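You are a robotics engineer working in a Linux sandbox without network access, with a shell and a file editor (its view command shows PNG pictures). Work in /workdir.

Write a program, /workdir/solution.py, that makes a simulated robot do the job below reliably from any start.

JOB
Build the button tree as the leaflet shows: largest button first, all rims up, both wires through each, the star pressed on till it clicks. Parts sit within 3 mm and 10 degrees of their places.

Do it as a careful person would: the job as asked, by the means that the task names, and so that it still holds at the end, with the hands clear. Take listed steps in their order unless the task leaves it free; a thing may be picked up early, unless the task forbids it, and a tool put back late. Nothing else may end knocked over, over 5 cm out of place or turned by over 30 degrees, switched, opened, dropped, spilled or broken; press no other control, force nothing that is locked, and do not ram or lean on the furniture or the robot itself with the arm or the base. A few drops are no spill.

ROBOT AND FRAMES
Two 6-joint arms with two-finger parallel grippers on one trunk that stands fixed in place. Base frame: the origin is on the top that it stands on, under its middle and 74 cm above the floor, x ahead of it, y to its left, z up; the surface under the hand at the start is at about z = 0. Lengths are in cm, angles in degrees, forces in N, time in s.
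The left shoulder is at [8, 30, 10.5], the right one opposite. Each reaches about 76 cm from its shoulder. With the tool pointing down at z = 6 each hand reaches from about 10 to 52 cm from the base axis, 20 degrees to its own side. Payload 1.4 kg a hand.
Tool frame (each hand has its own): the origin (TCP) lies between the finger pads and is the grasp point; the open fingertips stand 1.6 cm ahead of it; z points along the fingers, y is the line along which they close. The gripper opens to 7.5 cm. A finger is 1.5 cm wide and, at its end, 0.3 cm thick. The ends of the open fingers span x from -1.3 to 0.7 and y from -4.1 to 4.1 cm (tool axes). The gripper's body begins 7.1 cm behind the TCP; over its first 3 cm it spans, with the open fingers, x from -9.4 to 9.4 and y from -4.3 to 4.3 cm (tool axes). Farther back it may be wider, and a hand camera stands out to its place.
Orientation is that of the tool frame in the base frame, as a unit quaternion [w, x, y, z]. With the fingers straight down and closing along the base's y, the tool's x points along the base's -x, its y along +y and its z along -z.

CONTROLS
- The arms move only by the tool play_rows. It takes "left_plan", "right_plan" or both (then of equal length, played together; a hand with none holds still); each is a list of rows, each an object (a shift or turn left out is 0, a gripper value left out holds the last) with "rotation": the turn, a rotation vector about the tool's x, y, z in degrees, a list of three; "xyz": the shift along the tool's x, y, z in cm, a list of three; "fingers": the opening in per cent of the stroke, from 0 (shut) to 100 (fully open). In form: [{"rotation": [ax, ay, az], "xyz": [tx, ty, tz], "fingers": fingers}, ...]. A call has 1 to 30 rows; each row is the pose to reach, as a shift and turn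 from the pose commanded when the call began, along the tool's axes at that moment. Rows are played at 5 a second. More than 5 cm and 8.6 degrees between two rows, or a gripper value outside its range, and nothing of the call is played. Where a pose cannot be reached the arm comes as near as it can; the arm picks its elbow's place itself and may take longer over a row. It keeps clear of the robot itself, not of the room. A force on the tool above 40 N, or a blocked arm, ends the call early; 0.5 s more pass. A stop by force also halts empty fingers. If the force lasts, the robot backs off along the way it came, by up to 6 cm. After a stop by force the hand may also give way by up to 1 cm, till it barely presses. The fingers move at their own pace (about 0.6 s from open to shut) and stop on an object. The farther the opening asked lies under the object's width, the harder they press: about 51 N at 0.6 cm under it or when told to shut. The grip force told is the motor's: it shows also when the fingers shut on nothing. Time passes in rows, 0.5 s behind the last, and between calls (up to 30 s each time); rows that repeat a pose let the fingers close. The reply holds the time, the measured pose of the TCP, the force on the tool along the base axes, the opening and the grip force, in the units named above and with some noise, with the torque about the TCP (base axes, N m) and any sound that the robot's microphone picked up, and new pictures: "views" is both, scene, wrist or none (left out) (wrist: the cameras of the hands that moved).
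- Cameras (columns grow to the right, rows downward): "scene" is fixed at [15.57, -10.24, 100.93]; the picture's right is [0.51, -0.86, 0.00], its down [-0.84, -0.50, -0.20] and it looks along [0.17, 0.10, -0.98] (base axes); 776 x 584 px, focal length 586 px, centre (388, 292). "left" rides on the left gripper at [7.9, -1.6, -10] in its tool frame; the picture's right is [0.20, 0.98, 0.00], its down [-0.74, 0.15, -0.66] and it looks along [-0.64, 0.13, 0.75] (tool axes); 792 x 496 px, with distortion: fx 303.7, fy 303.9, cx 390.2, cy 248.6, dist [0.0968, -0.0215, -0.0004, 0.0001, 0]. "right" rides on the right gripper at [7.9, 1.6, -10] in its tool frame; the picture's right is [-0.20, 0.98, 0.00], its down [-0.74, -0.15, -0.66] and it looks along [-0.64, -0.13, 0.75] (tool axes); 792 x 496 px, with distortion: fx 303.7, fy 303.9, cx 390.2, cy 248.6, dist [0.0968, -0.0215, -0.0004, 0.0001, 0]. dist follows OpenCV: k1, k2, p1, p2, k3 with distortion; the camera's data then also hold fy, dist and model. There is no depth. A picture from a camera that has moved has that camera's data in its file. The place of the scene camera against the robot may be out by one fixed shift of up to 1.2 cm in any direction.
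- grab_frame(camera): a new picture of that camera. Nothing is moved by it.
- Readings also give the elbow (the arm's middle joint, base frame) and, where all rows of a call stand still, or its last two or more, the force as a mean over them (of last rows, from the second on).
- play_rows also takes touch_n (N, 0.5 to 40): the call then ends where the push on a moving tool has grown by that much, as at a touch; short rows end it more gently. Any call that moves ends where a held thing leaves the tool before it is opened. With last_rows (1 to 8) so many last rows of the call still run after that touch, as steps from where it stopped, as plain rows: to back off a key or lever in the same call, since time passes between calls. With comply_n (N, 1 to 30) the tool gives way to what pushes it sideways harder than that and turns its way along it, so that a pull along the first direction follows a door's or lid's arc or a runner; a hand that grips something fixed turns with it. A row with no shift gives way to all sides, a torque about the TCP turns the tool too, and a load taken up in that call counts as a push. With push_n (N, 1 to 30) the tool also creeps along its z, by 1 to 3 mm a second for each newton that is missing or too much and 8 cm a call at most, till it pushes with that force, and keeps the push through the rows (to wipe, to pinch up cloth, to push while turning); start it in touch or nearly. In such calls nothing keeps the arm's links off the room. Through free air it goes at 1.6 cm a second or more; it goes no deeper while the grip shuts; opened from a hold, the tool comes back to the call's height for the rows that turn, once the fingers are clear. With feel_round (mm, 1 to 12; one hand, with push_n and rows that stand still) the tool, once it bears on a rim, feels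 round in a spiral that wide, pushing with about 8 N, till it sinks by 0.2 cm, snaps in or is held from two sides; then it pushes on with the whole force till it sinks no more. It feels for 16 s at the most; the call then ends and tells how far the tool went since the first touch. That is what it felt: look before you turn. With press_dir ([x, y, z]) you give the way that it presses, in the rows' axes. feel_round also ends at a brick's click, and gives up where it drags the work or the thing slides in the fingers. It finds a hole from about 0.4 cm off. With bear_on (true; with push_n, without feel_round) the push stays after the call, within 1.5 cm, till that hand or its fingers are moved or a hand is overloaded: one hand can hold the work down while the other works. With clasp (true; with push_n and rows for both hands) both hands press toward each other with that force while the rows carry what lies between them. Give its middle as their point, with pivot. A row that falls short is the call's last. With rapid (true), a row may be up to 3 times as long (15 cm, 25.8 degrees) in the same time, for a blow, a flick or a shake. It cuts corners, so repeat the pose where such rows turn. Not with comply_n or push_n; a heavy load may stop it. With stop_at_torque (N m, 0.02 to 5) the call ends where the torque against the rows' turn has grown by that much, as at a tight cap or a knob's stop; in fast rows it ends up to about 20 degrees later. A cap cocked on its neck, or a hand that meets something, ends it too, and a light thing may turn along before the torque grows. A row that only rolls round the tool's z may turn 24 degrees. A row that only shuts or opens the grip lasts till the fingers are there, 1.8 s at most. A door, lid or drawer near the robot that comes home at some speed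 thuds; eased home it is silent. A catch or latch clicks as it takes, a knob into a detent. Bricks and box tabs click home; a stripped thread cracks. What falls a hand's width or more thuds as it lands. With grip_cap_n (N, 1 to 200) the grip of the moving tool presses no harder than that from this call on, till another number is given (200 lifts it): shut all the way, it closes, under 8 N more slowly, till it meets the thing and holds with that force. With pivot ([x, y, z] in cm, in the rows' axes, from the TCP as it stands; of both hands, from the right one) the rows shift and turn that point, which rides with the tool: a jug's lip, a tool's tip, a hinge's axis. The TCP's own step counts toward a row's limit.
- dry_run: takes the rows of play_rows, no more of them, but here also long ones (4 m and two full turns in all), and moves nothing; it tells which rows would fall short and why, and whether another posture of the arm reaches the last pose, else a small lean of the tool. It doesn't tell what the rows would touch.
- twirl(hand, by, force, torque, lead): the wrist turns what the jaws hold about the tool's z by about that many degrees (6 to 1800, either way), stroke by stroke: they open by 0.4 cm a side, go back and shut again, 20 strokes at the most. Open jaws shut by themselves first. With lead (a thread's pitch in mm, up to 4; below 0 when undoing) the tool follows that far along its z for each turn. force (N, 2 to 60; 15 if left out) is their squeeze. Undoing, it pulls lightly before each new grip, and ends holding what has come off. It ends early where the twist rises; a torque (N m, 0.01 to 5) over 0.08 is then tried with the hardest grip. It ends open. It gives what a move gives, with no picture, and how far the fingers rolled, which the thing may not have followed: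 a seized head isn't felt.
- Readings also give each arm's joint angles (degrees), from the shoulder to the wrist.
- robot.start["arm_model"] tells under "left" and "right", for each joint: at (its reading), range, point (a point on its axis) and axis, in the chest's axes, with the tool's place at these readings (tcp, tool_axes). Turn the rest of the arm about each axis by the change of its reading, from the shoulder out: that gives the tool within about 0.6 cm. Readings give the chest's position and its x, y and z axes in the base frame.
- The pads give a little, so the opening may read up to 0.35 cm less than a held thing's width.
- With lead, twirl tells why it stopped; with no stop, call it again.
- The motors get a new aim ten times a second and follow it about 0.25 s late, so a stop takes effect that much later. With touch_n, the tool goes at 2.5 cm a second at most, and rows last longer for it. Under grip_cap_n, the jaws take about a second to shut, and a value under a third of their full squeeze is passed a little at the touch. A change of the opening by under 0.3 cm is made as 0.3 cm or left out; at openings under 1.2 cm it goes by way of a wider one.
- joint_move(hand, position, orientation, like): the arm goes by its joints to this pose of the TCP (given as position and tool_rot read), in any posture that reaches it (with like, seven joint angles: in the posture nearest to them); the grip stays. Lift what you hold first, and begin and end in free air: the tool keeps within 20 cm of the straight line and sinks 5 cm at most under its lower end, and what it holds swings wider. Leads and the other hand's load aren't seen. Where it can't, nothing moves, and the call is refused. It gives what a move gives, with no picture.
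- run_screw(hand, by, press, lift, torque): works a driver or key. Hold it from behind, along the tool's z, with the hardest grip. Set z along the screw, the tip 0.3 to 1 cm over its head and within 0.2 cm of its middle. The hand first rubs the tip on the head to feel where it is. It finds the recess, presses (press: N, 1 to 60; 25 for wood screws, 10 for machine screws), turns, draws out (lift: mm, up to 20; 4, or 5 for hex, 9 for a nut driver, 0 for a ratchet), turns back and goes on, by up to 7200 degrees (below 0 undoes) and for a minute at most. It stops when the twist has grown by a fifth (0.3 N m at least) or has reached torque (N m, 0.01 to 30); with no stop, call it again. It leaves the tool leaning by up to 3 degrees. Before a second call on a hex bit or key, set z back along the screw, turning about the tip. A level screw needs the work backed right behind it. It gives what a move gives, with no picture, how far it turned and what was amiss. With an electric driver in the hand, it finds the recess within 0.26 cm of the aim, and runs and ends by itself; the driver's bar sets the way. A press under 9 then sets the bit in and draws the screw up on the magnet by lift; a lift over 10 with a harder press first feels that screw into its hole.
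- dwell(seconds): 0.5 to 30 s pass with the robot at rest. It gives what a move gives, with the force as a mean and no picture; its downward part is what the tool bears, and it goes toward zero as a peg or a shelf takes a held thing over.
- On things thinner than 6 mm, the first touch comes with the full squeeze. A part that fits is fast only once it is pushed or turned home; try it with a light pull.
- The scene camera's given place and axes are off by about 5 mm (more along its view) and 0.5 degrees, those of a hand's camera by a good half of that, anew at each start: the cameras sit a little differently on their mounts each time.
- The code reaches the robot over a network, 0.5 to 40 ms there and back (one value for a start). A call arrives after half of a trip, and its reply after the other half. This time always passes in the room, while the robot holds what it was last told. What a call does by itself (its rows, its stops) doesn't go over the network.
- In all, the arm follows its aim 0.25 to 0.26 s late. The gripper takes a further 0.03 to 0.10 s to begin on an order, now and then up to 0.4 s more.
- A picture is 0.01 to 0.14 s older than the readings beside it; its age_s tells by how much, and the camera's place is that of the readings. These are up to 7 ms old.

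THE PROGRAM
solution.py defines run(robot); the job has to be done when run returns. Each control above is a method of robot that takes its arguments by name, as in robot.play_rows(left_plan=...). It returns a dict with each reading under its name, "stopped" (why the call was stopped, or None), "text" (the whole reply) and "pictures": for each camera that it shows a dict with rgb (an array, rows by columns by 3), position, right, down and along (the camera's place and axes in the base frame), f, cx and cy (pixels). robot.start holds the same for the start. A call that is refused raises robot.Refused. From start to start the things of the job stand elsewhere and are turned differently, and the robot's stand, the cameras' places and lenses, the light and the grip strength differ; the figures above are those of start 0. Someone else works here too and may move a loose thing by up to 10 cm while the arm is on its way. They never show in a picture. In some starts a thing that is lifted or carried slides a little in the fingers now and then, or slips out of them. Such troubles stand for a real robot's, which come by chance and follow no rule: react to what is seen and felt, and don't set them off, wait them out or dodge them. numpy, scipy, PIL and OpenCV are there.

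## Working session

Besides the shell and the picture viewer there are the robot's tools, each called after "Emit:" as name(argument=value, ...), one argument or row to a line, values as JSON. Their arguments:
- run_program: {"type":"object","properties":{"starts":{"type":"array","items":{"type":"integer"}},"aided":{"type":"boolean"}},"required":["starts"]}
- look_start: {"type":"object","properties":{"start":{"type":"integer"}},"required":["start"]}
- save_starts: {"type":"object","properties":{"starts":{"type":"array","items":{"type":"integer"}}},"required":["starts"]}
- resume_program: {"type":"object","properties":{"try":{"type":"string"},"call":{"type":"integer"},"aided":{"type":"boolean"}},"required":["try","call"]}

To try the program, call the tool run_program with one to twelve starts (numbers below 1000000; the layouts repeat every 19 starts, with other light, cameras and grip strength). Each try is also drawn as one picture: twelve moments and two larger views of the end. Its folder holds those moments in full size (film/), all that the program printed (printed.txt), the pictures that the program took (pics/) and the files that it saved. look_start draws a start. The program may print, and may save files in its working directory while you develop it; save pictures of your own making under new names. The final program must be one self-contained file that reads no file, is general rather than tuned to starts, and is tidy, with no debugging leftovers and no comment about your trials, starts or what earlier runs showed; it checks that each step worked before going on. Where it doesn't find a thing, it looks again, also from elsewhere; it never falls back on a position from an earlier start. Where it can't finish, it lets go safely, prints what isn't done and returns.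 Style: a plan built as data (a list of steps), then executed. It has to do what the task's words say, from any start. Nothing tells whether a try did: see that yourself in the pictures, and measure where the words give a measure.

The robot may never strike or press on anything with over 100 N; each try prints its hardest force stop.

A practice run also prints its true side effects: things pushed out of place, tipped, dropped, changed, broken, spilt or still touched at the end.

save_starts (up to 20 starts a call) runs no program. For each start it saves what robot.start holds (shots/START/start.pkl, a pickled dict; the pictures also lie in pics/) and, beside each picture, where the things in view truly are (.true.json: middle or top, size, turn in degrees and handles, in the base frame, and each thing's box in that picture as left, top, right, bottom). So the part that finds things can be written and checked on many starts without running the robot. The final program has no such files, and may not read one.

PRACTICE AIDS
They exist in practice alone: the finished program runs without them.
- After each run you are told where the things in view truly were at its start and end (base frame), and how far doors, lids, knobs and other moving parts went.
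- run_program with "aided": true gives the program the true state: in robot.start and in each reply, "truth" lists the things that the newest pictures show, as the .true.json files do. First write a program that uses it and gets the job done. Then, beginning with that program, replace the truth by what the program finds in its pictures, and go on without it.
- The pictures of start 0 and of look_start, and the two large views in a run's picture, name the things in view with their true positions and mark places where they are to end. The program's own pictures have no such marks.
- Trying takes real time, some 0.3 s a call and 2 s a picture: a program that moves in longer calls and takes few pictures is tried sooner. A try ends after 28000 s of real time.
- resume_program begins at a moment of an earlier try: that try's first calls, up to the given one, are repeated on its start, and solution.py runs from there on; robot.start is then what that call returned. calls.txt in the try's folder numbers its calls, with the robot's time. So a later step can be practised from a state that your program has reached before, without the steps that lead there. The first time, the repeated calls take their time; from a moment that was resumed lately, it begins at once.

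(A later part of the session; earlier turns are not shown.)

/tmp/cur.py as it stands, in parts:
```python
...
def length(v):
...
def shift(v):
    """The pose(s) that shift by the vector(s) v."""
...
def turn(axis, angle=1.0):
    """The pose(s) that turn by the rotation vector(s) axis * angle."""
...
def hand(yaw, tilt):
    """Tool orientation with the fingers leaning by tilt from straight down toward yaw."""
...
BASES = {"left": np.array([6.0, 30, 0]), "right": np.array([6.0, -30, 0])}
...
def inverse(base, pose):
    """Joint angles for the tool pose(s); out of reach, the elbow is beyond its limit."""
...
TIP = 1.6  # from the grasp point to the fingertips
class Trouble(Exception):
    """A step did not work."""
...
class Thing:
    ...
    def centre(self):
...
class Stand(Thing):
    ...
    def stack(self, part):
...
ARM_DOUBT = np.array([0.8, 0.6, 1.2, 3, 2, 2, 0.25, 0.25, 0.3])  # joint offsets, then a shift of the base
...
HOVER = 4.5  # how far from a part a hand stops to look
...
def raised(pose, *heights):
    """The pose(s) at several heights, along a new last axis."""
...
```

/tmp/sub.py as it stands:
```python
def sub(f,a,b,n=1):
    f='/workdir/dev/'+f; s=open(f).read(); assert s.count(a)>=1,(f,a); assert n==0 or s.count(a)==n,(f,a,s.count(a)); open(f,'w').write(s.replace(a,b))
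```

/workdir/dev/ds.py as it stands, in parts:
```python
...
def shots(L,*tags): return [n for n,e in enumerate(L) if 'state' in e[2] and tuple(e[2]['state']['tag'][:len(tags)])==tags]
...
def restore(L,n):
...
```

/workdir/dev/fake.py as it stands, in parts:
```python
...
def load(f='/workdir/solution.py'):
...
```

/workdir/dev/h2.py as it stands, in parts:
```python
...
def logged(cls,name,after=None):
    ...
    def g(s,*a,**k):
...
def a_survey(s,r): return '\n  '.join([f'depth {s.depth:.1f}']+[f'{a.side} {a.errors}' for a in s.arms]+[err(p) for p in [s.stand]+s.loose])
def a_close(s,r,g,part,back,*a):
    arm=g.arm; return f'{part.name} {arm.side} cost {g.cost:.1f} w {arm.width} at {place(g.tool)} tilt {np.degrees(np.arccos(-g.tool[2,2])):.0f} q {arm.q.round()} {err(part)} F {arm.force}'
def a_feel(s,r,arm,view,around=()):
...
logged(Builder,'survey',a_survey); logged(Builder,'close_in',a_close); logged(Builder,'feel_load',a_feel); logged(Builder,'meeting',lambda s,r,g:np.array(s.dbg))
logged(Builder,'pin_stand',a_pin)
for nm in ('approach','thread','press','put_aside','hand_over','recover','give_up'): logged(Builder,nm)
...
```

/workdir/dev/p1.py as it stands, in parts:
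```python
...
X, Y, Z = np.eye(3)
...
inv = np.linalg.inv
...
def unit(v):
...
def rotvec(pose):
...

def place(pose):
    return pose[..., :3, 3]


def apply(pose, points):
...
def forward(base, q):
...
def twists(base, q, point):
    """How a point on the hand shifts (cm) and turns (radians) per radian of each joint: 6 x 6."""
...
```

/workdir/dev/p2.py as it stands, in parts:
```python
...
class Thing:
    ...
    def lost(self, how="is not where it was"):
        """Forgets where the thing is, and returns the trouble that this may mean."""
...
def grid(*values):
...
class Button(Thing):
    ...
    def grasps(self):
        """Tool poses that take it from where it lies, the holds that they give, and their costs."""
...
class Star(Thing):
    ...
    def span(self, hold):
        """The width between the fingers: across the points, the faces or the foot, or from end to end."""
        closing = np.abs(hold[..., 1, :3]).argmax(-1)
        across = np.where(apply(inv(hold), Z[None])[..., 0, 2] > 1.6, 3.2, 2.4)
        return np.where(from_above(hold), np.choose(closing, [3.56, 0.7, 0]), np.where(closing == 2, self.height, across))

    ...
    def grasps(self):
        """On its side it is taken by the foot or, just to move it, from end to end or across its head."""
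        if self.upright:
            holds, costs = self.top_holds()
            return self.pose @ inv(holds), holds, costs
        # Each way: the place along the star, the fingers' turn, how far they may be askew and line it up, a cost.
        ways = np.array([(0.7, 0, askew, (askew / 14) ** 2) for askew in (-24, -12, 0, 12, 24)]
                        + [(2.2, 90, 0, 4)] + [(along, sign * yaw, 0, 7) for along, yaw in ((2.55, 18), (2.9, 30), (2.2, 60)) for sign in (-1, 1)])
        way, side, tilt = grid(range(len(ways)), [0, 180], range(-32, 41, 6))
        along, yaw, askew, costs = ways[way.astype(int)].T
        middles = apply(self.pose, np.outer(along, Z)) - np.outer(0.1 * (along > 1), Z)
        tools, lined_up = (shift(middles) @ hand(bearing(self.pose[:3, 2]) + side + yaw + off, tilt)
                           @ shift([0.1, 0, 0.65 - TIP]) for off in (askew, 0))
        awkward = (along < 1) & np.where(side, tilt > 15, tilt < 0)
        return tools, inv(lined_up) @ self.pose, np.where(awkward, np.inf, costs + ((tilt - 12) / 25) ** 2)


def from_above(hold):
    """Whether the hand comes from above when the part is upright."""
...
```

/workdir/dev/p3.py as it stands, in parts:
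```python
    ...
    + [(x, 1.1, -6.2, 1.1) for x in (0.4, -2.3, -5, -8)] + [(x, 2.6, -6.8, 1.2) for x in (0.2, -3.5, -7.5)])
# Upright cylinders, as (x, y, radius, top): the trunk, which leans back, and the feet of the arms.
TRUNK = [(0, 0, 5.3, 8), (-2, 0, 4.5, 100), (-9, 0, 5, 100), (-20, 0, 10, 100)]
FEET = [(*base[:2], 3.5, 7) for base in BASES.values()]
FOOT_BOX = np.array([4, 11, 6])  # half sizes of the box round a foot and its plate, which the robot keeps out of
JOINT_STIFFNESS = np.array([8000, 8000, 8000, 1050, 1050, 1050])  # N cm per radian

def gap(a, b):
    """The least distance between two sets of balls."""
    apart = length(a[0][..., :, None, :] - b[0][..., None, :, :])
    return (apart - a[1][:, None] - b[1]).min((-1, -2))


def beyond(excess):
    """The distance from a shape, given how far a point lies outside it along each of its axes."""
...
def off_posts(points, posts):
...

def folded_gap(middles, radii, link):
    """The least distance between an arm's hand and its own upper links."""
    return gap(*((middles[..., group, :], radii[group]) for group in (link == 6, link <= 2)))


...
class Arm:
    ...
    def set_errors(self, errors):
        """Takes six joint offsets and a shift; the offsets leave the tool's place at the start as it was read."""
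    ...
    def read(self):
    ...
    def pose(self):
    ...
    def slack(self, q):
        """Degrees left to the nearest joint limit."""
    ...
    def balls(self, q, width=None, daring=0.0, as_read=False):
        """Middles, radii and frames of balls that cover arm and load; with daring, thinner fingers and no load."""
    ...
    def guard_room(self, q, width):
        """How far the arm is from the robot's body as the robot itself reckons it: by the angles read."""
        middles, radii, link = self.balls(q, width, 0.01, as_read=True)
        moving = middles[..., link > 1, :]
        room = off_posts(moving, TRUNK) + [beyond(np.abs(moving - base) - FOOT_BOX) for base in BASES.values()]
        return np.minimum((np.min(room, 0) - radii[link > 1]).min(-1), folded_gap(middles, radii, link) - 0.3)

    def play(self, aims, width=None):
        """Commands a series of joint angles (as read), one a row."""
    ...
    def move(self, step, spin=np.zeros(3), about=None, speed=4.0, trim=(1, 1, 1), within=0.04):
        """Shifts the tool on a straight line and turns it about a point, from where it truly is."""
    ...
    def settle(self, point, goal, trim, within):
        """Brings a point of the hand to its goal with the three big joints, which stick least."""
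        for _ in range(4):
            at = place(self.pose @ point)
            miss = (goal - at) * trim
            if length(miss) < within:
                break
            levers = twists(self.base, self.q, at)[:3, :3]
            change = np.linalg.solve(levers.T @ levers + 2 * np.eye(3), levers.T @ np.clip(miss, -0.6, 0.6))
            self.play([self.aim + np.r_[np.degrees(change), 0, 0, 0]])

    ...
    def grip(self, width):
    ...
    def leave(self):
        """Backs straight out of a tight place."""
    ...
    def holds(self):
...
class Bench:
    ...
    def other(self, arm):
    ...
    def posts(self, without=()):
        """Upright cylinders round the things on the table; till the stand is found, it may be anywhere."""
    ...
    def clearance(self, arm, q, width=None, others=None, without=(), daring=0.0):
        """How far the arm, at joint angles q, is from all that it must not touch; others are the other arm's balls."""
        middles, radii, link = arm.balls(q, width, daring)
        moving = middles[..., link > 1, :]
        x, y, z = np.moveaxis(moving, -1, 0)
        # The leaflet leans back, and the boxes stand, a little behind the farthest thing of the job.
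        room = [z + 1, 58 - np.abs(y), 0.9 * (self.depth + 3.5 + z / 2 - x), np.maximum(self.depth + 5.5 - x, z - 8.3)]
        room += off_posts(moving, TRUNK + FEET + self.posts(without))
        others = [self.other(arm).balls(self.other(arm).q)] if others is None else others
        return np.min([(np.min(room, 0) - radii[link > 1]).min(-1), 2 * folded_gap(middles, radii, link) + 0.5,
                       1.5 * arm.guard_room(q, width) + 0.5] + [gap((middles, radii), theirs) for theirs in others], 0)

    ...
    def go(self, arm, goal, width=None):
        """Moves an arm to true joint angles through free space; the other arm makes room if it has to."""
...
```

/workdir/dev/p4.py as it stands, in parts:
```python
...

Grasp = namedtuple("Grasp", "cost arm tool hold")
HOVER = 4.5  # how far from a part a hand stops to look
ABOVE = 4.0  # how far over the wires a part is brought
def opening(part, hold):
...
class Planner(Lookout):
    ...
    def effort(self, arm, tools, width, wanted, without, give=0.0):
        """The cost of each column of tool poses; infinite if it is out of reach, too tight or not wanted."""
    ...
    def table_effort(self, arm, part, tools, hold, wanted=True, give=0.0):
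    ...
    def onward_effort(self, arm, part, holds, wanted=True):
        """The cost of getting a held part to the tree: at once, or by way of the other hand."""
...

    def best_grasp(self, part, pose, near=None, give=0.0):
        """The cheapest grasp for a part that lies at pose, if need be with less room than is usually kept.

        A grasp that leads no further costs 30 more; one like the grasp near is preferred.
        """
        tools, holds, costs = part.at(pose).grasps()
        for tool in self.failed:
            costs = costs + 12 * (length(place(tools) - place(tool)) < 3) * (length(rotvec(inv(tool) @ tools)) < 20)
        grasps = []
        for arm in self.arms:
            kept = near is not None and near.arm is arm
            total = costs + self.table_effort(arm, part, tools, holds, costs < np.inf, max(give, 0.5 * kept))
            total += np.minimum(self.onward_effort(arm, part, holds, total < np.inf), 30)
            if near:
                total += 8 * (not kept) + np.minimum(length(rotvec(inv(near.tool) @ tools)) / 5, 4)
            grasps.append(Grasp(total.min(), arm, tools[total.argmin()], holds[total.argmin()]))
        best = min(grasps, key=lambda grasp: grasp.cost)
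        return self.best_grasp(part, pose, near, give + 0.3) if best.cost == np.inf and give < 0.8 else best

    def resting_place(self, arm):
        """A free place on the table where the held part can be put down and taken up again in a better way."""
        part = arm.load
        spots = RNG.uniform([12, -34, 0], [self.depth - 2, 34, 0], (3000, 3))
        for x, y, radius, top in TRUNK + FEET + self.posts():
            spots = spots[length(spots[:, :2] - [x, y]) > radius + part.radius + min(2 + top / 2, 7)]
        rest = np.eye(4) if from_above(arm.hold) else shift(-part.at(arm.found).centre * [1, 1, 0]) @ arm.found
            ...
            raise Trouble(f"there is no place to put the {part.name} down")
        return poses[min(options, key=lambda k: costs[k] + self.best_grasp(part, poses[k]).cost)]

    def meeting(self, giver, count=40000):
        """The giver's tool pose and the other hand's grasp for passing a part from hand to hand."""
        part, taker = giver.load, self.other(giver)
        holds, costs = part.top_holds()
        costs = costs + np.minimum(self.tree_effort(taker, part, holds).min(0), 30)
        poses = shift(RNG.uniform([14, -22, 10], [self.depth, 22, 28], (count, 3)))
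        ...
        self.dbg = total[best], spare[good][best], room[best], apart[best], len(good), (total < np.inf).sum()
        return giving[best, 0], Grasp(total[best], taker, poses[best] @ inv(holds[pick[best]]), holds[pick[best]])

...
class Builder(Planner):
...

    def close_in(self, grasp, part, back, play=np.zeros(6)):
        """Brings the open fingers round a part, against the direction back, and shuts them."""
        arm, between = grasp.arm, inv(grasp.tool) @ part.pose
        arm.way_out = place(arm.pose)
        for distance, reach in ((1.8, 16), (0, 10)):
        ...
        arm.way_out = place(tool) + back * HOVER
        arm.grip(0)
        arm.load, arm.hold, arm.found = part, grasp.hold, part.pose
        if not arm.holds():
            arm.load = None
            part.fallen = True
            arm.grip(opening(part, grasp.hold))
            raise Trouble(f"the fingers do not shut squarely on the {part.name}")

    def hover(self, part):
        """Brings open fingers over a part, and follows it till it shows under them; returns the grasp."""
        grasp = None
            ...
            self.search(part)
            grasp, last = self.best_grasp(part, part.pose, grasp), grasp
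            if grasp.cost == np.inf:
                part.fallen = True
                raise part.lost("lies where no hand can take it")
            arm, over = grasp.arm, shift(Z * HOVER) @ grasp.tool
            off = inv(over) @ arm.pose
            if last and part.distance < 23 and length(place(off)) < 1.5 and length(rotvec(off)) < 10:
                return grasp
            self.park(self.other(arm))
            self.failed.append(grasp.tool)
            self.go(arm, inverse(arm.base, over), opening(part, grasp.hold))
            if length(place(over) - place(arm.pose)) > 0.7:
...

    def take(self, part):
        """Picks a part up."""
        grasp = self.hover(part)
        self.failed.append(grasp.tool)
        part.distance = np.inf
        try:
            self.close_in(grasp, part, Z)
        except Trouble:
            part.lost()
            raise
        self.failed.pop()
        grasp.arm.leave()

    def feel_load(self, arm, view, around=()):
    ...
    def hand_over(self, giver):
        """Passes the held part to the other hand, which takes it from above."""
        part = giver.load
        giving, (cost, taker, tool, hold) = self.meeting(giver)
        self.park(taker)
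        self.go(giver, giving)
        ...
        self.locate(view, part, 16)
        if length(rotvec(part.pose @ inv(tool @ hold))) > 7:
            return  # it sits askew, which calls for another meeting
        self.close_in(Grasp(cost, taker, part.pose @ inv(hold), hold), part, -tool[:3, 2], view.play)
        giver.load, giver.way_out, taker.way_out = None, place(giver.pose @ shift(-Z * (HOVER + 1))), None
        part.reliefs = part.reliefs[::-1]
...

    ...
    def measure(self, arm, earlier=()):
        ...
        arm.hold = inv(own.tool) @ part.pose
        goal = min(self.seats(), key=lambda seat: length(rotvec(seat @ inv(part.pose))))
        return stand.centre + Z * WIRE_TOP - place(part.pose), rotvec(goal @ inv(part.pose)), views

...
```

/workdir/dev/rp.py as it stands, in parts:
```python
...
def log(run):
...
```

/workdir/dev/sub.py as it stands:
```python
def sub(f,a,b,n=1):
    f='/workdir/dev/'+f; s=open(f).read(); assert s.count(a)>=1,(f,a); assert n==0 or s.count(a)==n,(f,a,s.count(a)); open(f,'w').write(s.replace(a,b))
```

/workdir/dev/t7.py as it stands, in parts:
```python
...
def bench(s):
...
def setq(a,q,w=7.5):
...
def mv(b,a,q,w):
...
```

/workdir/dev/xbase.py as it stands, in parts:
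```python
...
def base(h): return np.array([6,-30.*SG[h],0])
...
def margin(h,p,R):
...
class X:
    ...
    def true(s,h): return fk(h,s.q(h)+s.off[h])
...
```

```bash
cd /workdir/dev; export OMP_NUM_THREADS=1; cat > /tmp/q3.py <<'E'
import sys; sys.path.insert(0,'/workdir/dev')
from ds import *
L=log('021_start11')
G=shots(L)
b=restore(L,[j for j in G if j<60][-1]); star=b.loose[-1]; print(star.centre, star.pose[:3,2])
for p in b.loose[:-1]: p.pose=None
a=b.arms[1]
def box(a,q,w):
    m,r,l=a.balls(q,w,1.0); return (np.min([beyond(np.abs(m[...,l>1,:]-base)-FOOT_BOX) for base in BASES.values()],0)-r[l>1]).min(-1)
rng=np.random.default_rng(0)
for a in b.arms:
  for err in (a.errors.copy(),np.zeros(9)):
    a.set_errors(err); o=b.other(a)
    for name,c,w in (('centre',[3,-16.1,.3],5.0),('y-14.9',[3,-14.9,.3],4.2),('y-17.3',[3,-17.3,.3],4.2),('push',[-.3,-16.1,.3],2.0),('push0',[-.3,-16.1,.3],0.)):
        n=20000; yaw,tilt,roll=rng.uniform(0,360,n),rng.uniform(-35,40,n),rng.uniform(-25,25,n)
        T=shift(c)@hand(yaw,tilt)@turn(X,roll)@shift([0,0,-TIP])
        q=inverse(a.base,raised(T,0,HOVER)); ok=a.slack(q).min(1)>2.5
        room=np.minimum(b.clearance(a,q[ok],w,[o.balls(o.rest)],[star],1.0),box(a,q[ok],w)+1).min(1)
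        P=np.c_[yaw,tilt,roll][ok]
        k=np.argsort(-room)[:2]; k2=np.flatnonzero(abs(P[:,2])<2); k2=k2[room[k2].argmax()]
        print(a.side,err[3].round(1),name,'best',room[k].round(1),P[k].round().tolist(),'noroll',room[k2].round(1),P[k2].round(), 'n>1.2',(room>1.2).sum())
E
python3 /tmp/q3.py; grep -n "table\|z + 1" p3.py | head
```

```text
106:        table = np.vstack([fingers, ARM_BALLS, extra])
107:        link, sides = table[:, 0].astype(int), np.sign(table[:, 2]) * (np.arange(len(table)) < len(fingers))
110:        local = table[:, 1:4] + half[..., None, None] * np.outer(sides, Y)
111:        return np.einsum("...ij,...j->...i", chain[..., :3, :3], local) + place(chain), table[:, 4], link
200:    """The robot, what is known of the things on the table, and moves that keep clear of them."""
217:        """Upright cylinders round the things on the table; till the stand is found, it may be anywhere."""
232:        room = [z + 1, 58 - np.abs(y), 0.9 * (self.depth + 3.5 + z / 2 - x), np.maximum(self.depth + 5.5 - x, z - 8.3)]Traceback (most recent call last):
  File "/tmp/q3.py", line 5, in <module>
    b=restore(L,[j for j in G if j<60][-1]); star=b.loose[-1]; print(star.centre, star.pose[:3,2])
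                                                                     ^^^^^^^^^^^
  File "/tmp/cur.py", line 218, in centre
    return place(self.pose @ shift(Z * self.middle))
                 ~~~~~~~~~~^~~~~~~~~~~~~~~~~~~~~~~~
ValueError: matmul: Input operand 0 does not have enough dimensions (has 0, gufunc core with signature (n?,k),(k,m?)->(n?,m?) requires 1)
```

```bash
cd /workdir/dev; export OMP_NUM_THREADS=1; sed -i 's/; print(star.centre, star.pose\[:3,2\])//' /tmp/q3.py; sed -i 's/,\.3\]/,1.0]/g; s/n>1.2/n>2/; s/room>1.2/room>2/' /tmp/q3.py; python3 /tmp/q3.py 2>&1 | cut -c1-200; grep -h "star" ../shots/11/pics/*scene*.true.json | head -3; python3 - <<'E'
import json,glob
for f in glob.glob('/workdir/shots/11/pics/*scene*.true.json'):
    d=json.load(open(f)); d=d if isinstance(d,list) else d.get('things',d)
    print([t for t in d if 'star' in t['name']])
E
```

```text
{"time_s": 0.0, "things": [{"name": "tree stand", "centre": [32.6, 10.9, 6.4], "size": [10.0, 10.0, 12.9], "yaw": 144.0, "tilt": 0, "foot_top_z": [0.0, 12.9], "box": [277, 241, 319, 320]}, {"name": "coat button", "centre": [25.7, -24.1, 0.4], "size": [5.8, 5.8, 0.8], "yaw": 51.0, "tilt": 0, "foot_top_z": [0.0, 0.8], "box": [430, 216, 460, 236]}, {"name": "coat button", "centre": [20.3, -12.8, 0.4], "size": [5.3, 5.3, 0.8], "yaw": 160.0, "tilt": 0, "foot_top_z": [0.0, 0.8], "box": [415, 255, 444, 275]}, {"name": "coat button", "centre": [17.0, 36.5, 0.4], "size": [4.8, 4.8, 0.8], "yaw": -67.0, "tilt": 0, "foot_top_z": [0.0, 0.8], "box": [221, 419, 254, 447]}, {"name": "coat button", "centre": [9.3, -3.4, 0.4], "size": [4.3, 4.3, 0.8], "yaw": -59.0, "tilt": 0, "foot_top_z": [0.0, 0.8], "box": [433, 308, 458, 328]}, {"name": "coat button", "centre": [16.1, 17.3, 0.4], "size": [3.8, 3.8, 0.8], "yaw":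 -28.0, "tilt": 0, "foot_top_z": [0.0, 0.8], "box": [324, 355, 345, 374]}, {"name": "coat button", "centre": [22.8, -2.6, 0.4], "size": [3.2, 3.2, 0.8], "yaw": -76.0, "tilt": 0, "foot_top_z": [0.0, 0.8], "box": [374, 279, 392, 293]}, {"name": "coat button", "centre": [35.1, -5.6, 0.4], "size": [2.6, 2.6, 0.8], "yaw": -17.0, "tilt": 0, "foot_top_z": [0.0, 0.8], "box": [338, 245, 352, 256]}, {"name": "tree star", "centre": [3.0, -16.1, 0.9], "size": [3.6, 2.4, 4.4], "yaw": -178.0, "tilt": 103, "foot_top_z": [-0.8, 2.6], "box": [507, 281, 531, 304]}, {"name": "stock box", "centre": [56.5, -32.5, 4.1], "size": [16.3, 20.3, 8.2], "yaw": -90.0, "tilt": 0, "foot_top_z": [0.0, 8.2], "box": [322, 95, 417, 187]}, {"name": "stock box", "centre": [56.5, 39.5, 4.1], "size": [16.3, 20.3, 8.2], "yaw": -90.0, "tilt": 0, "foot_top_z": [0.0, 8.2], "box": [0, 241, 145, 378]}, {"name": "leaflet", "centre": [51.8, 2.8, 13.3], "size": [42.0, 19.3, 26.5], "yaw": -91.0, "tilt": 0, "foot_top_z": [0.0, 26.5], "box": [137, 64, 363, 313]}, {"name": "stock box", "centre": [56.5, -52.5, 4.1], "size": [16.3, 20.3, 8.2], "yaw": -90.0, "tilt": 0, "foot_top_z": [0.0, 8.2], "box": [361, 66, 474, 150]}]}
[{'name': 'tree star', 'centre': [3.0, -16.1, 0.9], 'size': [3.6, 2.4, 4.4], 'yaw': -178.0, 'tilt': 103, 'foot_top_z': [-0.8, 2.6], 'box': [507, 281, 531, 304]}]
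```

```bash
cd /workdir/dev; export OMP_NUM_THREADS=1; python3 /tmp/q3.py; echo rc $?; free -g | head -2
```

```text
rc 137
               total        used        free      shared  buff/cache   available
Mem:               3           0           3           0           0           3bash:  7456 Killed                     python3 /tmp/q3.py
```

```bash
cd /workdir/dev; export OMP_NUM_THREADS=1; python3 - <<'E'
from sub import sub
sub('p3.py','''    apart = length(a[0][..., :, None, :] - b[0][..., None, :, :])
    return (apart - a[1][:, None] - b[1]).min((-1, -2))''','''    squares = (a[0] ** 2).sum(-1)[..., None] + (b[0] ** 2).sum(-1)[..., None, :] - 2 * a[0] @ np.swapaxes(b[0], -1, -2)
    return (np.sqrt(np.abs(squares)) - a[1][:, None] - b[1]).min((-1, -2))''')
E
sed -i 's/n=20000/n=8000/' /tmp/q3.py; python3 /tmp/q3.py 2>&1 | cut -c1-200
```

```text
left 4.8 centre best [-10.9 -10.9] [[10.0, 0.0, 0.0], [317.0, 2.0, -0.0]] noroll -10.9 [10.  0.  0.] n>2 0
left 4.8 y-14.9 best [-10.9 -10.9] [[18.0, 2.0, -0.0], [298.0, 3.0, 0.0]] noroll -10.9 [18.  2. -0.] n>2 0
left 4.8 y-17.3 best [-10.9 -10.9] [[354.0, -0.0, -0.0], [12.0, -0.0, -0.0]] noroll -10.9 [354.  -0.  -0.] n>2 0
left 4.8 push best [-10.9 -10.9] [[2.0, 1.0, -1.0], [344.0, -2.0, -0.0]] noroll -10.9 [ 2.  1. -1.] n>2 0
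left 4.8 push0 best [-10.9 -10.9] [[176.0, 0.0, 0.0], [181.0, 0.0, -3.0]] noroll -10.9 [176.   0.   0.] n>2 0
left 0.0 centre best [-10.9 -11. ] [[355.0, -1.0, -0.0], [223.0, 5.0, 0.0]] noroll -10.9 [355.  -1.  -0.] n>2 0
left 0.0 y-14.9 best [-10.9 -10.9] [[23.0, 0.0, -0.0], [197.0, 0.0, -0.0]] noroll -10.9 [23.  0. -0.] n>2 0
left 0.0 y-17.3 best [-10.9 -11. ] [[169.0, 2.0, -0.0], [11.0, 4.0, 0.0]] noroll -10.9 [169.   2.  -0.] n>2 0
left 0.0 push best [-10.9 -10.9] [[177.0, 1.0, -0.0], [351.0, -1.0, 0.0]] noroll -10.9 [177.   1.  -0.] n>2 0
left 0.0 push0 best [-10.9 -10.9] [[151.0, 0.0, 0.0], [346.0, 0.0, 2.0]] noroll -10.9 [151.   0.   0.] n>2 0
right 3.7 centre best [-10.9 -10.9] [[63.0, -1.0, 0.0], [172.0, 1.0, -0.0]] noroll -10.9 [63. -1.  0.] n>2 0
right 3.7 y-14.9 best [-10.9 -10.9] [[21.0, 0.0, -0.0], [137.0, -1.0, -0.0]] noroll -10.9 [21.  0. -0.] n>2 0
right 3.7 y-17.3 best [-10.9 -10.9] [[166.0, 2.0, 0.0], [167.0, 2.0, 0.0]] noroll -10.9 [166.   2.   0.] n>2 0
right 3.7 push best [-10.9 -10.9] [[12.0, -0.0, -0.0], [357.0, 0.0, -0.0]] noroll -10.9 [12. -0. -0.] n>2 0
right 3.7 push0 best [-10.9 -10.9] [[177.0, 0.0, -1.0], [178.0, 0.0, -0.0]] noroll -10.9 [177.   0.  -1.] n>2 0
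right 0.0 centre best [-10.9 -10.9] [[148.0, -1.0, -0.0], [36.0, 0.0, 0.0]] noroll -10.9 [148.  -1.  -0.] n>2 0
right 0.0 y-14.9 best [-10.9 -10.9] [[117.0, 1.0, 0.0], [83.0, -1.0, 0.0]] noroll -10.9 [117.   1.   0.] n>2 0
right 0.0 y-17.3 best [-10.9 -10.9] [[236.0, -0.0, 0.0], [170.0, -1.0, 0.0]] noroll -10.9 [236.  -0.   0.] n>2 0
right 0.0 push best [-10.9 -10.9] [[156.0, 0.0, -0.0], [98.0, -0.0, 0.0]] noroll -10.9 [156.   0.  -0.] n>2 0
right 0.0 push0 best [-10.9 -10.9] [[74.0, -0.0, -0.0], [138.0, -0.0, 0.0]] noroll -10.9 [74. -0. -0.] n>2 0
```

```bash
cd /workdir/dev; export OMP_NUM_THREADS=1; sed -i 's/^a=b.arms\[1\]/b.stand.pose=shift([32.6,10.9,0]); b.arms[1].set_errors(np.array([1.31,.21,.2,4.27,-.24,-.81,.44,.11,0]))/' /tmp/q3.py; python3 /tmp/q3.py 2>&1 | cut -c1-200
```

```text
left 4.8 centre best [1.2 1. ] [[331.0, 4.0, 25.0], [338.0, 2.0, 25.0]] noroll 0.1 [ 30. -32.  -1.] n>2 0
left 4.8 y-14.9 best [2.4 2.3] [[26.0, -34.0, 7.0], [14.0, -35.0, 10.0]] noroll 2.2 [ 27. -34.   2.] n>2 51
left 4.8 y-17.3 best [1.  0.8] [[314.0, 8.0, 23.0], [335.0, 4.0, 24.0]] noroll -0.3 [223.  37.  -2.] n>2 0
left 4.8 push best [2.7 2.6] [[22.0, -32.0, 3.0], [15.0, -27.0, 9.0]] noroll 2.5 [ 25. -29.  -0.] n>2 25
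left 4.8 push0 best [2.7 2.7] [[21.0, -27.0, 2.0], [22.0, -29.0, 2.0]] noroll 2.7 [ 21. -27.   2.] n>2 38
left 0.0 centre best [1.3 1.3] [[23.0, -17.0, 25.0], [22.0, -20.0, 23.0]] noroll 0.8 [231.  37.   1.] n>2 0
left 0.0 y-14.9 best [2.8 2.8] [[28.0, -20.0, 1.0], [31.0, -22.0, -0.0]] noroll 2.8 [ 28. -20.   1.] n>2 136
left 0.0 y-17.3 best [0.5 0.3] [[265.0, 38.0, 20.0], [254.0, 38.0, 9.0]] noroll -0.3 [ 31. -30.   1.] n>2 0
left 0.0 push best [2.6 2.6] [[16.0, -28.0, 7.0], [23.0, -33.0, 7.0]] noroll 2.3 [ 24. -34.  -1.] n>2 27
left 0.0 push0 best [2.7 2.7] [[30.0, -28.0, -5.0], [29.0, -29.0, -4.0]] noroll 2.7 [ 23. -33.  -0.] n>2 50
right 4.3 centre best [2.4 2.4] [[40.0, -26.0, -6.0], [30.0, -34.0, 3.0]] noroll 2.3 [ 31. -27.   1.] n>2 59
right 4.3 y-14.9 best [2.8 2.8] [[15.0, -11.0, 1.0], [16.0, -4.0, 3.0]] noroll 2.8 [ 15. -11.   1.] n>2 436
right 4.3 y-17.3 best [2.1 1.9] [[87.0, 8.0, 22.0], [65.0, -32.0, -24.0]] noroll 1.7 [ 43. -20.  -0.] n>2 1
right 4.3 push best [3. 3.] [[188.0, -1.0, -0.0], [239.0, -3.0, 0.0]] noroll 3.0 [188.  -1.  -0.] n>2 623
right 4.3 push0 best [3. 3.] [[198.0, -0.0, -1.0], [227.0, 0.0, 1.0]] noroll 3.0 [198.  -0.  -1.] n>2 785
right 0.0 centre best [2. 2.] [[62.0, -29.0, -14.0], [63.0, -34.0, -17.0]] noroll 1.8 [ 52. -30.  -2.] n>2 0
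right 0.0 y-14.9 best [2.8 2.8] [[39.0, -12.0, 1.0], [36.0, -10.0, 2.0]] noroll 2.8 [ 39. -12.   1.] n>2 274
right 0.0 y-17.3 best [1.4 1.4] [[91.0, 3.0, 24.0], [77.0, -17.0, -12.0]] noroll 1.0 [ 67. -10.   1.] n>2 0
right 0.0 push best [3.  2.9] [[178.0, -2.0, 0.0], [176.0, -2.0, 1.0]] noroll 3.0 [178.  -2.   0.] n>2 477
right 0.0 push0 best [3. 3.] [[216.0, -0.0, 0.0], [206.0, 0.0, 1.0]] noroll 3.0 [216.  -0.   0.] n>2 809
```

```bash
cd /workdir/dev; export OMP_NUM_THREADS=1
python3 - <<'E'
from sub import sub
sub('p3.py','''# Upright cylinders, as (x, y, radius, top): the trunk, which leans back, and the feet of the arms.
TRUNK = [(0, 0, 5.3, 8), (-2, 0, 4.5, 100), (-9, 0, 5, 100), (-20, 0, 10, 100)]
FEET = [(*base[:2], 3.5, 7) for base in BASES.values()]
FOOT_BOX = np.array([4, 11, 6])  # half sizes of the box round a foot and its plate, which the robot keeps out of
''','''# Upright cylinders, as (x, y, radius, top), round the trunk, which leans back.
TRUNK = [(0, 0, 5.3, 8), (-2, 0, 4.5, 100), (-9, 0, 5, 100), (-20, 0, 10, 100)]
FOOT_BOX = np.array([4, 11, 6])  # half sizes of the box round an arm's foot and its plate
''')
sub('p3.py','''def folded_gap(''','''def off_body(points, margin=0.0):
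    """Distances from the trunk, and from the feet grown by margin."""
    return off_posts(points, TRUNK) + [beyond(np.abs(points - base) - FOOT_BOX) - margin for base in BASES.values()]


def folded_gap(''')
sub('p3.py','''        moving = middles[..., link > 1, :]
        room = off_posts(moving, TRUNK) + [beyond(np.abs(moving - base) - FOOT_BOX) for base in BASES.values()]
        return np.minimum((np.min(room, 0) - radii[link > 1]).min(-1), folded_gap(middles, radii, link) - 0.3)''',
'''        room = np.min(off_body(middles[..., link > 1, :]), 0) - radii[link > 1]
        return np.minimum(room.min(-1), folded_gap(middles, radii, link) - 0.3)''')
sub('p3.py','''room += off_posts(moving, TRUNK + FEET + self.posts(without))''','''room += off_body(moving, 0.8) + off_posts(moving, self.posts(without))''')
sub('p3.py','''        """Brings a point of the hand to its goal with the three big joints, which stick least."""''',
'''        """Brings a point of the hand to its goal; the wrist, which sticks most, helps only in a cramped posture."""''')
sub('p3.py','''            levers = twists(self.base, self.q, at)[:3, :3]
            change = np.linalg.solve(levers.T @ levers + 2 * np.eye(3), levers.T @ np.clip(miss, -0.6, 0.6))
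            self.play([self.aim + np.r_[np.degrees(change), 0, 0, 0]])''',
'''            levers = twists(self.base, self.q, at)[:3]
            levers[:, 3:] *= np.linalg.svd(levers[:, :3])[1].min() < 8
            change = levers.T @ np.linalg.solve(levers @ levers.T + 2 * np.eye(3), np.clip(miss, -0.6, 0.6))
            self.play([self.aim + np.degrees(change)])''')
sub('p2.py','''        across = np.where(apply(inv(hold), Z[None])[..., 0, 2] > 1.6, 3.2, 2.4)
        return np.where(from_above(hold), np.choose(closing, [3.56, 0.7, 0]), np.where(closing == 2, self.height, across))''',
'''        return np.where(from_above(hold), np.choose(closing, [3.56, 0.7, 0]), np.where(closing == 2, self.height, 2.4))''')
sub('p2.py','''just to move it, from end to end or across its head."""''','''just to move it, from end to end."""''')
sub('p2.py','''        ways = np.array([(0.7, 0, askew, (askew / 14) ** 2) for askew in (-24, -12, 0, 12, 24)]
                        + [(2.2, 90, 0, 4)] + [(along, sign * yaw, 0, 7) for along, yaw in ((2.55, 18), (2.9, 30), (2.2, 60)) for sign in (-1, 1)])''',
'''        ways = np.array([(0.7, 0, askew, (askew / 14) ** 2) for askew in (-24, -12, 0, 12, 24)] + [(2.2, 90, 0, 4)])''')
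sub('p4.py','''Grasp = namedtuple("Grasp", "cost arm tool hold")
''','''# A way to move a part: by a hold, or by a shove over the table; width is the fingers' opening on the way there.
Grasp = namedtuple("Grasp", "cost arm tool width hold shove", defaults=[None, None])
''')
a=open('p4.py').read()
i=a.index('    def best_grasp('); j=a.index('    def resting_place(')
a=a[:i]+'''    def bias(self, arm, tools, near):
        """Extra costs of tool poses that have failed before, and of those unlike the grasp near."""
        costs = sum(12 * (length(place(tools) - place(tool)) < 3) * (angle(tools, tool) < 20) for tool in self.failed)
        return costs + (8 * (near.arm is not arm) + np.minimum(angle(tools, near.tool) / 5, 4) if near else 0)

    def best_grasp(self, part, near=None, give=0.0):
        """The cheapest grasp for a part; one that leads no further than to another place on the table costs 30 more."""
        (tools, holds, costs), grasps = part.grasps(), []
        for arm in self.arms:
            kept = near is not None and near.arm is arm
            total = costs + self.table_effort(arm, part, tools, holds, costs < np.inf, max(give, 0.5 * kept))
            total += np.minimum(self.onward_effort(arm, part, holds, total < np.inf), 30) + self.bias(arm, tools, near)
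            best = total.argmin()
            grasps.append(Grasp(total[best], arm, tools[best], opening(part, holds[best]), holds[best]))
        return min(grasps, key=lambda grasp: grasp.cost)

    def grasp_cost(self, part, pose):
        """The cost of taking the part if it lay at pose."""
        here, part.pose = part.pose, pose
        cost, part.pose = self.best_grasp(part).cost, here
        return cost

    def best_shove(self, part, near=None, give=0.0):
        """The cheapest way to push a part with the fingers' edges to where it can be taken."""
        yaw, tilt, far = grid(range(0, 360, 15), range(-20, 31, 10), [5, 10])
        ahead, middle = place(turn(Z, yaw) @ shift(-X)), part.centre * [1, 1, 0]
        tips = middle - ahead * (part.radius + 1.3) + np.outer(0.3 + np.abs(tilt) / 100, Z)
        tools, shoves = shift(tips) @ hand(yaw, tilt) @ shift(-Z * TIP), ahead * far[:, None]
        track = middle + np.multiply.outer([0.25, 0.5, 0.75, 1], shoves)
        free = np.min(off_body(track) + off_posts(track, self.posts([part])), (0, 1)) > part.radius - 0.3
        columns = np.hstack([raised(pose, 0, HOVER) for pose in (tools, shift(shoves) @ tools)])
        options = [Grasp(cost, arm, tool, 0.8 * part.radius, None, shove) for arm in self.arms for cost, tool, shove in zip(
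            self.effort(arm, columns, 0.8 * part.radius, free, [part], give) + self.bias(arm, tools, near), tools, shoves)]
        options.sort(key=lambda option: option.cost - length(option.shove) / 3)
        return min(options[:8], key=lambda option: option.cost + min(
            self.grasp_cost(part, shift(0.8 * option.shove) @ part.pose), 50))

    def way_to_move(self, part, near):
        """A grasp or, where that is impossible or has failed twice, a shove; if need be with less room than usual."""
        shove_first = near.hold is None if near else len(self.failed) > 1
        for give, kind in product((0, 0.3, 0.6), (self.best_grasp, self.best_shove)[::-1 if shove_first else 1]):
            option = kind(part, near, give)
            if option.cost < np.inf:
                return option
        part.fallen = True
        raise part.lost("lies where no hand can take it")

'''+a[j:]
open('p4.py','w').write(a)
sub('p4.py','''        for x, y, radius, top in TRUNK + FEET + self.posts():
''','''        spots = spots[np.min(off_body(spots), 0) > part.radius + 5]
        for x, y, radius, top in self.posts():
''')
sub('p4.py','''costs[k] + self.best_grasp(part, poses[k]).cost)]''','''costs[k] + self.grasp_cost(part, poses[k]))]''')
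sub('p4.py','''        return giving[best, 0], Grasp(total[best], taker, poses[best] @ inv(holds[pick[best]]), holds[pick[best]])''',
'''        return giving[best, 0], holds[pick[best]]''')
sub('p4.py','''"""The giver's tool pose and the other hand's grasp for passing a part from hand to hand."""''','''"""The giver's joint angles and the other hand's hold for passing a part from hand to hand."""''')
sub('p4.py','''    def close_in(self, grasp, part, back, play=np.zeros(6)):
        """Brings the open fingers round a part, against the direction back, and shuts them."""
        arm, between = grasp.arm, inv(grasp.tool) @ part.pose
        arm.way_out''','''    def close_in(self, arm, part, tool, back, play=np.zeros(6)):
        """Brings the open fingers to a tool pose at a part, against the direction back, and follows the part by eye."""
        between = inv(tool) @ part.pose
        arm.way_out''')
sub('p4.py','''        arm.grip(0)
        arm.load, arm.hold, arm.found = part, grasp.hold, part.pose
        if not arm.holds():
            arm.load = None
            part.fallen = True
            arm.grip(opening(part, grasp.hold))
''','''
    def shut_on(self, arm, part, hold):
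        arm.grip(0)
        arm.load, arm.hold, arm.found = part, hold, part.pose
        if not arm.holds():
            arm.load, part.fallen = None, True
            arm.grip(opening(part, hold))
''')
sub('p4.py','''            grasp, last = self.best_grasp(part, part.pose, grasp), grasp
            if grasp.cost == np.inf:
                part.fallen = True
                raise part.lost("lies where no hand can take it")
            arm, over = grasp.arm, shift(Z * HOVER) @ grasp.tool
            off = inv(over) @ arm.pose
            if last and part.distance < 23 and length(place(off)) < 1.5 and length(rotvec(off)) < 10:
''','''            grasp, last = self.way_to_move(part, grasp), grasp
            arm, over = grasp.arm, shift(Z * HOVER) @ grasp.tool
            if last and part.distance < 23 and length(place(over - arm.pose)) < 1.5 and angle(over, arm.pose) < 10:
''')
sub('p4.py','''            self.go(arm, inverse(arm.base, over), opening(part, grasp.hold))''','''            self.go(arm, inverse(arm.base, over), grasp.width)''')
sub('p4.py','''        """Picks a part up."""
        grasp = self.hover(part)
        self.failed.append(grasp.tool)
        part.distance = np.inf
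        try:
            self.close_in(grasp, part, Z)
        except Trouble:
            part.lost()
            raise
        self.failed.pop()
        grasp.arm.leave()
''','''        """Picks a part up, or shoves it to where that can be done."""
        cost, arm, tool, width, hold, shove = self.hover(part)
        self.failed.append(tool)
        part.distance = np.inf
        try:
            self.close_in(arm, part, tool, Z)
            if hold is None:
                arm.move(shove, speed=2.5, within=1)
                part.pose, arm.way_out = shift(0.8 * shove) @ part.pose, arm.way_out + shove - unit(shove)
            else:
                self.shut_on(arm, part, hold)
        except Trouble:
            part.lost()
            raise
        self.failed = []
        arm.leave()
''')
sub('p4.py','''        part = giver.load
        giving, (cost, taker, tool, hold) = self.meeting(giver)
''','''        part, taker = giver.load, self.other(giver)
        giving, hold = self.meeting(giver)
''')
sub('p4.py','''        if length(rotvec(part.pose @ inv(tool @ hold))) > 7:''','''        if angle(part.pose, tool @ hold) > 7:''')
sub('p4.py','''        self.close_in(Grasp(cost, taker, part.pose @ inv(hold), hold), part, -tool[:3, 2], view.play)
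''','''        self.close_in(taker, part, part.pose @ inv(hold), -tool[:3, 2], view.play)
        self.shut_on(taker, part, hold)
''')
sub('p4.py','''key=lambda seat: length(rotvec(seat @ inv(part.pose))))''','''key=lambda seat: angle(seat, part.pose))''')
sub('p1.py','''def place(pose):''','''def angle(a, b):
    """The angle between two orientations."""
    return length(rotvec(a @ inv(b)))


def place(pose):''')
sub('h2.py','''def a_close(s,r,g,part,back,*a):
    arm=g.arm; return f'{part.name} {arm.side} cost {g.cost:.1f} w {arm.width} at {place(g.tool)} tilt {np.degrees(np.arccos(-g.tool[2,2])):.0f} q''','''def a_close(s,r,arm,part,tool,back,*a):
    return f'{part.name} {arm.side} w {arm.width} at {place(tool)} tilt {np.degrees(np.arccos(-tool[2,2])):.0f} q''')
sub('h2.py','''logged(Builder,'pin_stand',a_pin)''','''logged(Builder,'pin_stand',a_pin); logged(Builder,'hover',lambda s,r,p:f'cost {r.cost:.1f} {r.arm.side} shove {r.shove}'); logged(Builder,'shut_on',lambda *a:None)''')
E
grep -n "angle\b" p1.py p2.py p3.py p4.py | cut -c1-150; cat t7.py t8.py
```

```text
p1.py:34:def wrap(angle, period=360):
p1.py:35:    return (angle + period / 2) % period - period / 2
p1.py:50:def turn(axis, angle=1.0):
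p1.py:51:    """The pose(s) that turn by the rotation vector(s) axis * angle."""
p1.py:52:    v = np.radians(np.asarray(angle, float)[..., None] * axis)
p1.py:63:def angle(a, b):
p1.py:64:    """The angle between two orientations."""
p4.py:188:        costs = sum(12 * (length(place(tools) - place(tool)) < 3) * (angle(tools, tool) < 20) for tool in self.failed)
p4.py:189:        return costs + (8 * (near.arm is not arm) + np.minimum(angle(tools, near.tool) / 5, 4) if near else 0)
p4.py:350:            if last and part.distance < 23 and length(place(over - arm.pose)) < 1.5 and angle(over, arm.pose) < 10:
p4.py:431:        if angle(part.pose, tool @ hold) > 7:
p4.py:494:        goal = min(self.seats(), key=lambda seat: angle(seat, part.pose))
# planner feasibility on true layouts
from dv import *
def bench(s):
    st=pickle.load(open(f'/workdir/shots/{s}/start.pkl','rb')); b=Builder(types.SimpleNamespace(start=st)); T=layout(s)
    t=T['tree stand']; b.stand.pose=shift([*t['centre'][:2],0])@turn(Z,t['yaw'])
    for p in b.loose:
        t=T.get(2*p.radius if isinstance(p,Button) else 'tree star')
        if t is None: continue
        p.pose=turn(Z,t['yaw'])@p.rests[0]; p.pose=shift((np.array(t['centre'])-p.centre)*[1,1,0])@p.pose
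        b.depth=max(b.depth,t['centre'][0])
    b.depth=max(b.depth,b.stand.centre[0])
    for a in b.arms: setq(a,a.rest)
    return b
def setq(a,q,w=7.5):
    T=forward(a.told_base,q); a.reply=dict(a.reply); a.reply[a.side+'_position']=place(T); a.reply[a.side+'_tool_rot']=np.roll(Rotation.from_matrix(T[:3,:3]).as_quat(),1); a.aim=q; a.reply[a.side+'_width']=w
def mv(b,a,q,w):
    o=b.other(a); q0=o.q; b.go(a,q,w); return '' if np.allclose(q0,o.q) else '#'
Arm.travel=lambda s,way,width=None: setq(s,way[-1],s.width if width is None else width)
Arm.grip=lambda s,w: setq(s,s.q,w)
def plan(b,p):
    x=''; a=None
    try:
        for _ in range(8):
            if a is None:
                g=b.best_grasp(p,p.pose); a=g.arm; x+=f'{a.side[0]}{g.cost:.0f}'
                if g.cost==np.inf: raise Trouble('no grasp')
                x+=mv(b,a,inverse(a.base,shift(Z*HOVER)@g.tool),opening(p,g.hold)); setq(a,a.q,p.span(g.hold)); a.load,a.hold,a.found=p,g.hold,p.pose
            elif not p.passable(a.hold) and b.onward_effort(a,p,a.hold[None])[0]==np.inf:
                p.pose=b.resting_place(a); x+='>'+mv(b,a,inverse(a.base,shift(Z*HOVER)@p.pose@inv(a.hold)),a.width); a.load=None; setq(a,a.rest); a=None
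            elif p.passable(a.hold):
                q,g=b.meeting(a); x+='H(%.0f,%d)'%(b.dbg[0],b.dbg[-1]); x+=mv(b,a,q,a.width); t=g.arm; setq(t,t.rest,opening(p,g.hold)); x+=mv(b,t,inverse(t.base,g.tool@shift(-Z*5.5)),p.span(g.hold))
                a.load=None; setq(a,a.rest); a=t; a.load,a.hold=p,g.hold
            else: break
        else: raise Trouble('loop')
        col=b.column(b.seats()[b.tree_effort(a,p,a.hold[None]).argmin()]@inv(a.hold)); q=b.watch_post(a,col); w=b.other(a); e=place(forward(w.base,q)@w.mount)-b.stand.centre-Z*WIRE_TOP
        x+=mv(b,w,q,7.5)+mv(b,a,inverse(a.base,col[2]),a.width)+mv(b,w,q,7.5)+f'w{p.span(a.hold):.1f}'*isinstance(p,Star)
    except Trouble as e: x+='!'+str(e)[:19]
    for a in b.arms: a.load=None; setq(a,a.rest)
    return x
def do(s):
    b=bench(s); o=[]; t0=time.time()
    for p in list(b.loose):
        o.append('?' if p.pose is None else plan(b,p)); b.loose.remove(p); b.stand.stack(p)
    return ' '.join([str(s),*o,f'{time.time()-t0:.0f}s'])
if __name__=='__main__':
    import multiprocessing as mp
    print('\n'.join(mp.Pool(2).map(do,range(19),1)))
from t7 import *
for s,k in ((11,7),(13,7)):
    b=bench(s)
    for p in list(b.loose)[:k]: b.loose.remove(p); b.stand.stack(p)
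    p=b.loose[0]; g=b.best_grasp(p,p.pose); a=g.arm; q=inverse(a.base,raised(g.tool,0,HOVER))
    print(s,a.side,g.cost,p.span(g.hold),q.round(),a.guard_room(q,opening(p,g.hold)),b.clearance(a,q,opening(p,g.hold),None,[p],1),plan(b,p))
T,H,C=p.grasps(); print(np.unique(p.span(H[C<np.inf]),return_counts=True),from_above(H[C<np.inf]).sum(),np.unique(p.span(p.top_holds()[0])))
```

```bash
cd /workdir/dev; export OMP_NUM_THREADS=1; sed -i 's/def angle(a, b)/def angle_between(a, b)/; /The angle between two orientations/d' p1.py; sed -i 's/\([ (]\)angle(/\1angle_between(/g' p4.py; python3 - <<'E'
from sub import sub
sub('t7.py','''g=b.best_grasp(p,p.pose); a=g.arm; x+=f'{a.side[0]}{g.cost:.0f}'
                if g.cost==np.inf: raise Trouble('no grasp')
                x+=mv(b,a,inverse(a.base,shift(Z*HOVER)@g.tool),opening(p,g.hold)); setq''','''g=b.way_to_move(p,None); a=g.arm; x+=f'{a.side[0]}{g.cost:.0f}'
                x+=mv(b,a,inverse(a.base,shift(Z*HOVER)@g.tool),g.width)
                if g.hold is None: x+='S%s'%g.shove[:2].round(); p.pose=shift(.8*g.shove)@p.pose; setq(a,a.rest); a=None; continue
                setq''')
sub('t7.py','''q,g=b.meeting(a); x+=''','''q,h=b.meeting(a); g=Grasp(0,b.other(a),forward(a.base,q)@a.hold@inv(h),0,h); x+=''')
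sub('t7.py','''T=forward(a.told_base,q); a.reply''','''q=q-a.offsets; T=forward(a.told_base,q); a.reply''')
sub('t7.py','''    for a in b.arms: setq(a,a.rest)
    return b''','''    rng=np.random.default_rng(s+int(os.environ.get('SEED',0))*100)
    for a in b.arms: a.set_errors(rng.normal(size=9)*ARM_DOUBT*('SEED' in os.environ)); setq(a,a.rest)
    return b''')
sub('t7.py','from dv import *','from dv import *\nimport os')
E
python3 t7.py | cut -c1-170; SEED=1 python3 t7.py | grep '!\|S' | cut -c1-170
```

```text
0 r1 l1 l2 r1 l1 r1 l1 r7H(4,773)w0.7 5s
1 r1 l1# l1 l2 l1 r1 l2 r1H(6,674)w0.7 7s
2 r1 l1# l1 l1 l1 r2 l2 r39>r1H(5,738)w0.7 9s
3 r2 l1 l2 r1 l1 l1 l1 r7H(10,770)w3.6 6s
4 r2 l1 l1 l1# ? l1# l1 l2H(6,323)w0.7 7s
5 l1# l1 l1 l1 r5 r2 l1 r3H(7,693)#w0.7 7s
6 l1# r3 l1 l1# l1 l2# l1 r1H(5,674)w0.7 9s
7 r1 l1 l1 l1# l40>l1 r2 l2 r1H(5,356)#w0.7 13s
8 r1 r1# r2# r1 r2# r1# r2# l8H(8,109)#w0.7 8s
9 r2 l1# l1 l1# l1 l2# l2 l4H(7,180)w0.7 8s
10 l2 l1 l1 l1# l1 l2 l2 r2H(6,634)w0.7 8s
11 r2 l1# l7 l2 r1# l1# l1# !the star lies where 8s
12 r1 l1 l1 r2 l1 l1 l2 r4H(7,301)#w0.7 6s
13 r2 l1 l1 l1# l1 l1# l2 r35>r1H(6,372)#w0.7 9s
14 l1# r1 l1 l1# l1 r1 l4 r1H(5,569)w0.7 10s
15 r2 l1 l1 l1# l1 r1 r1 r1H(6,326)#w0.7 6s
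16 r2 l1 l2 l1# l1 l1# l1# r1H(6,386)w0.7 8s
17 l1# l1 l2 l1# l1 l1# l1 r1H(6,329)#w0.7 9s
18 ? r2# l2 l1# r2# l1# l2 r1H(6,548)#w0.7 8s
7 r1 l1 l1 l1# !the 3.8 cm button l l2# l2 r1H(5,378)#w0.7 9s
11 r2 l1# l8 l2 r2# l1# l1# !the star lies where 8s
```

```bash
cd /workdir/dev; export OMP_NUM_THREADS=1; cat > t8.py <<'E'
from t7 import *
for s,k in ((11,7),(7,4)):
    b=bench(s)
    for p in list(b.loose)[:k]: b.loose.remove(p); b.stand.stack(p)
    part=p=b.loose[0]; print(s,p.centre,b.stand.centre,[x.centre[:2] for x in b.loose[1:]])
    yaw, tilt, far = grid(range(0, 360, 15), range(-20, 31, 10), [5, 10])
    ahead, middle = place(turn(Z, yaw) @ shift(-X)), part.centre * [1, 1, 0]
    tips = middle - ahead * (part.radius + 1.3) + np.outer(0.3 + np.abs(tilt) / 100, Z)
    tools, shoves = shift(tips) @ hand(yaw, tilt) @ shift(-Z * TIP), ahead * far[:, None]
    track = middle + np.multiply.outer([0.25, 0.5, 0.75, 1], shoves)
    fr = np.min(off_body(track) + off_posts(track, b.posts([part])), (0, 1))
    columns = np.hstack([raised(pose, 0, HOVER) for pose in (tools, shift(shoves) @ tools)])
    for a in b.arms:
        q=inverse(a.base,columns); o=b.other(a); sl=a.slack(q); rm=b.clearance(a,q,.8*p.radius,[o.balls(o.rest)],[p],1.0)
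        sc=np.minimum(np.minimum(sl.min(1)/3,rm.min(1)),fr-p.radius+2)
        for i in np.argsort(-sc)[:4]: print(a.side,yaw[i],tilt[i],far[i],'free %.1f'%fr[i],sl[i].round(),rm[i].round(1))
E
python3 t8.py
```

```text
11 [  3.   -16.1    1.02] [32.6 10.9  0. ] []
left 30.0 -20.0 5.0 free 2.0 [10. 10.  3.  3.] [2.3 3.7 0.9 1.2]
left 15.0 -10.0 5.0 free 2.6 [23. 16. 17. 16.] [1.5 2.6 0.4 1.4]
left 30.0 -10.0 5.0 free 2.0 [7. 7. 1. 1.] [2.3 3.6 0.4 1. ]
left 15.0 -20.0 5.0 free 2.6 [27. 19. 20. 20.] [1.5 2.7 0.1 1.4]
right 30.0 20.0 10.0 free 2.0 [26. 25.  4.  4.] [1.2 3.2 1.2 3.1]
right 30.0 -20.0 5.0 free 2.0 [28. 17. 30. 17.] [2.3 3.7 0.9 1.2]
right 195.0 0.0 10.0 free 3.5 [ 7.  7. 18. 18.] [1.2 2.1 0.9 2.8]
right 45.0 -20.0 5.0 free 1.4 [26. 15. 28. 16.] [2.3 4.6 1.  1. ]
7 [13.9 34.9  0.4] [26.4  5.7  0. ] [array([42.2,  1.6]), array([43.1, 12.2]), array([ 28.1, -22.6])]
left 75.0 -20.0 5.0 free 2.6 [26. 14. 25. 13.] [2.1 2.6 0.8 1.2]
left 75.0 -10.0 5.0 free 2.6 [30. 18. 26. 14.] [1.1 3.7 0.2 0.1]
left 90.0 -20.0 5.0 free 3.9 [26. 14. 26. 13.] [ 0.9  1.8 -0.3  0.4]
left 330.0 -20.0 5.0 free -0.4 [26. 14. 26. 13.] [ 0.3  1.6 -0.2  0.2]
right 315.0 -20.0 5.0 free 0.4 [-10. -10. -10. -10.] [ 0.7  1.5 -2.4 -1.4]
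right 345.0 -20.0 5.0 free -0.9 [-10. -10. -10. -10.] [-1.9  0.8 -2.2 -2.2]
right 0.0 -10.0 5.0 free -1.1 [-10. -10. -10. -10.] [-1.1  2.1 -1.5 -1.8]
right 15.0 -10.0 5.0 free -0.9 [-10. -10. -10. -10.] [-1.5  1.6 -2.2 -1.1]
```

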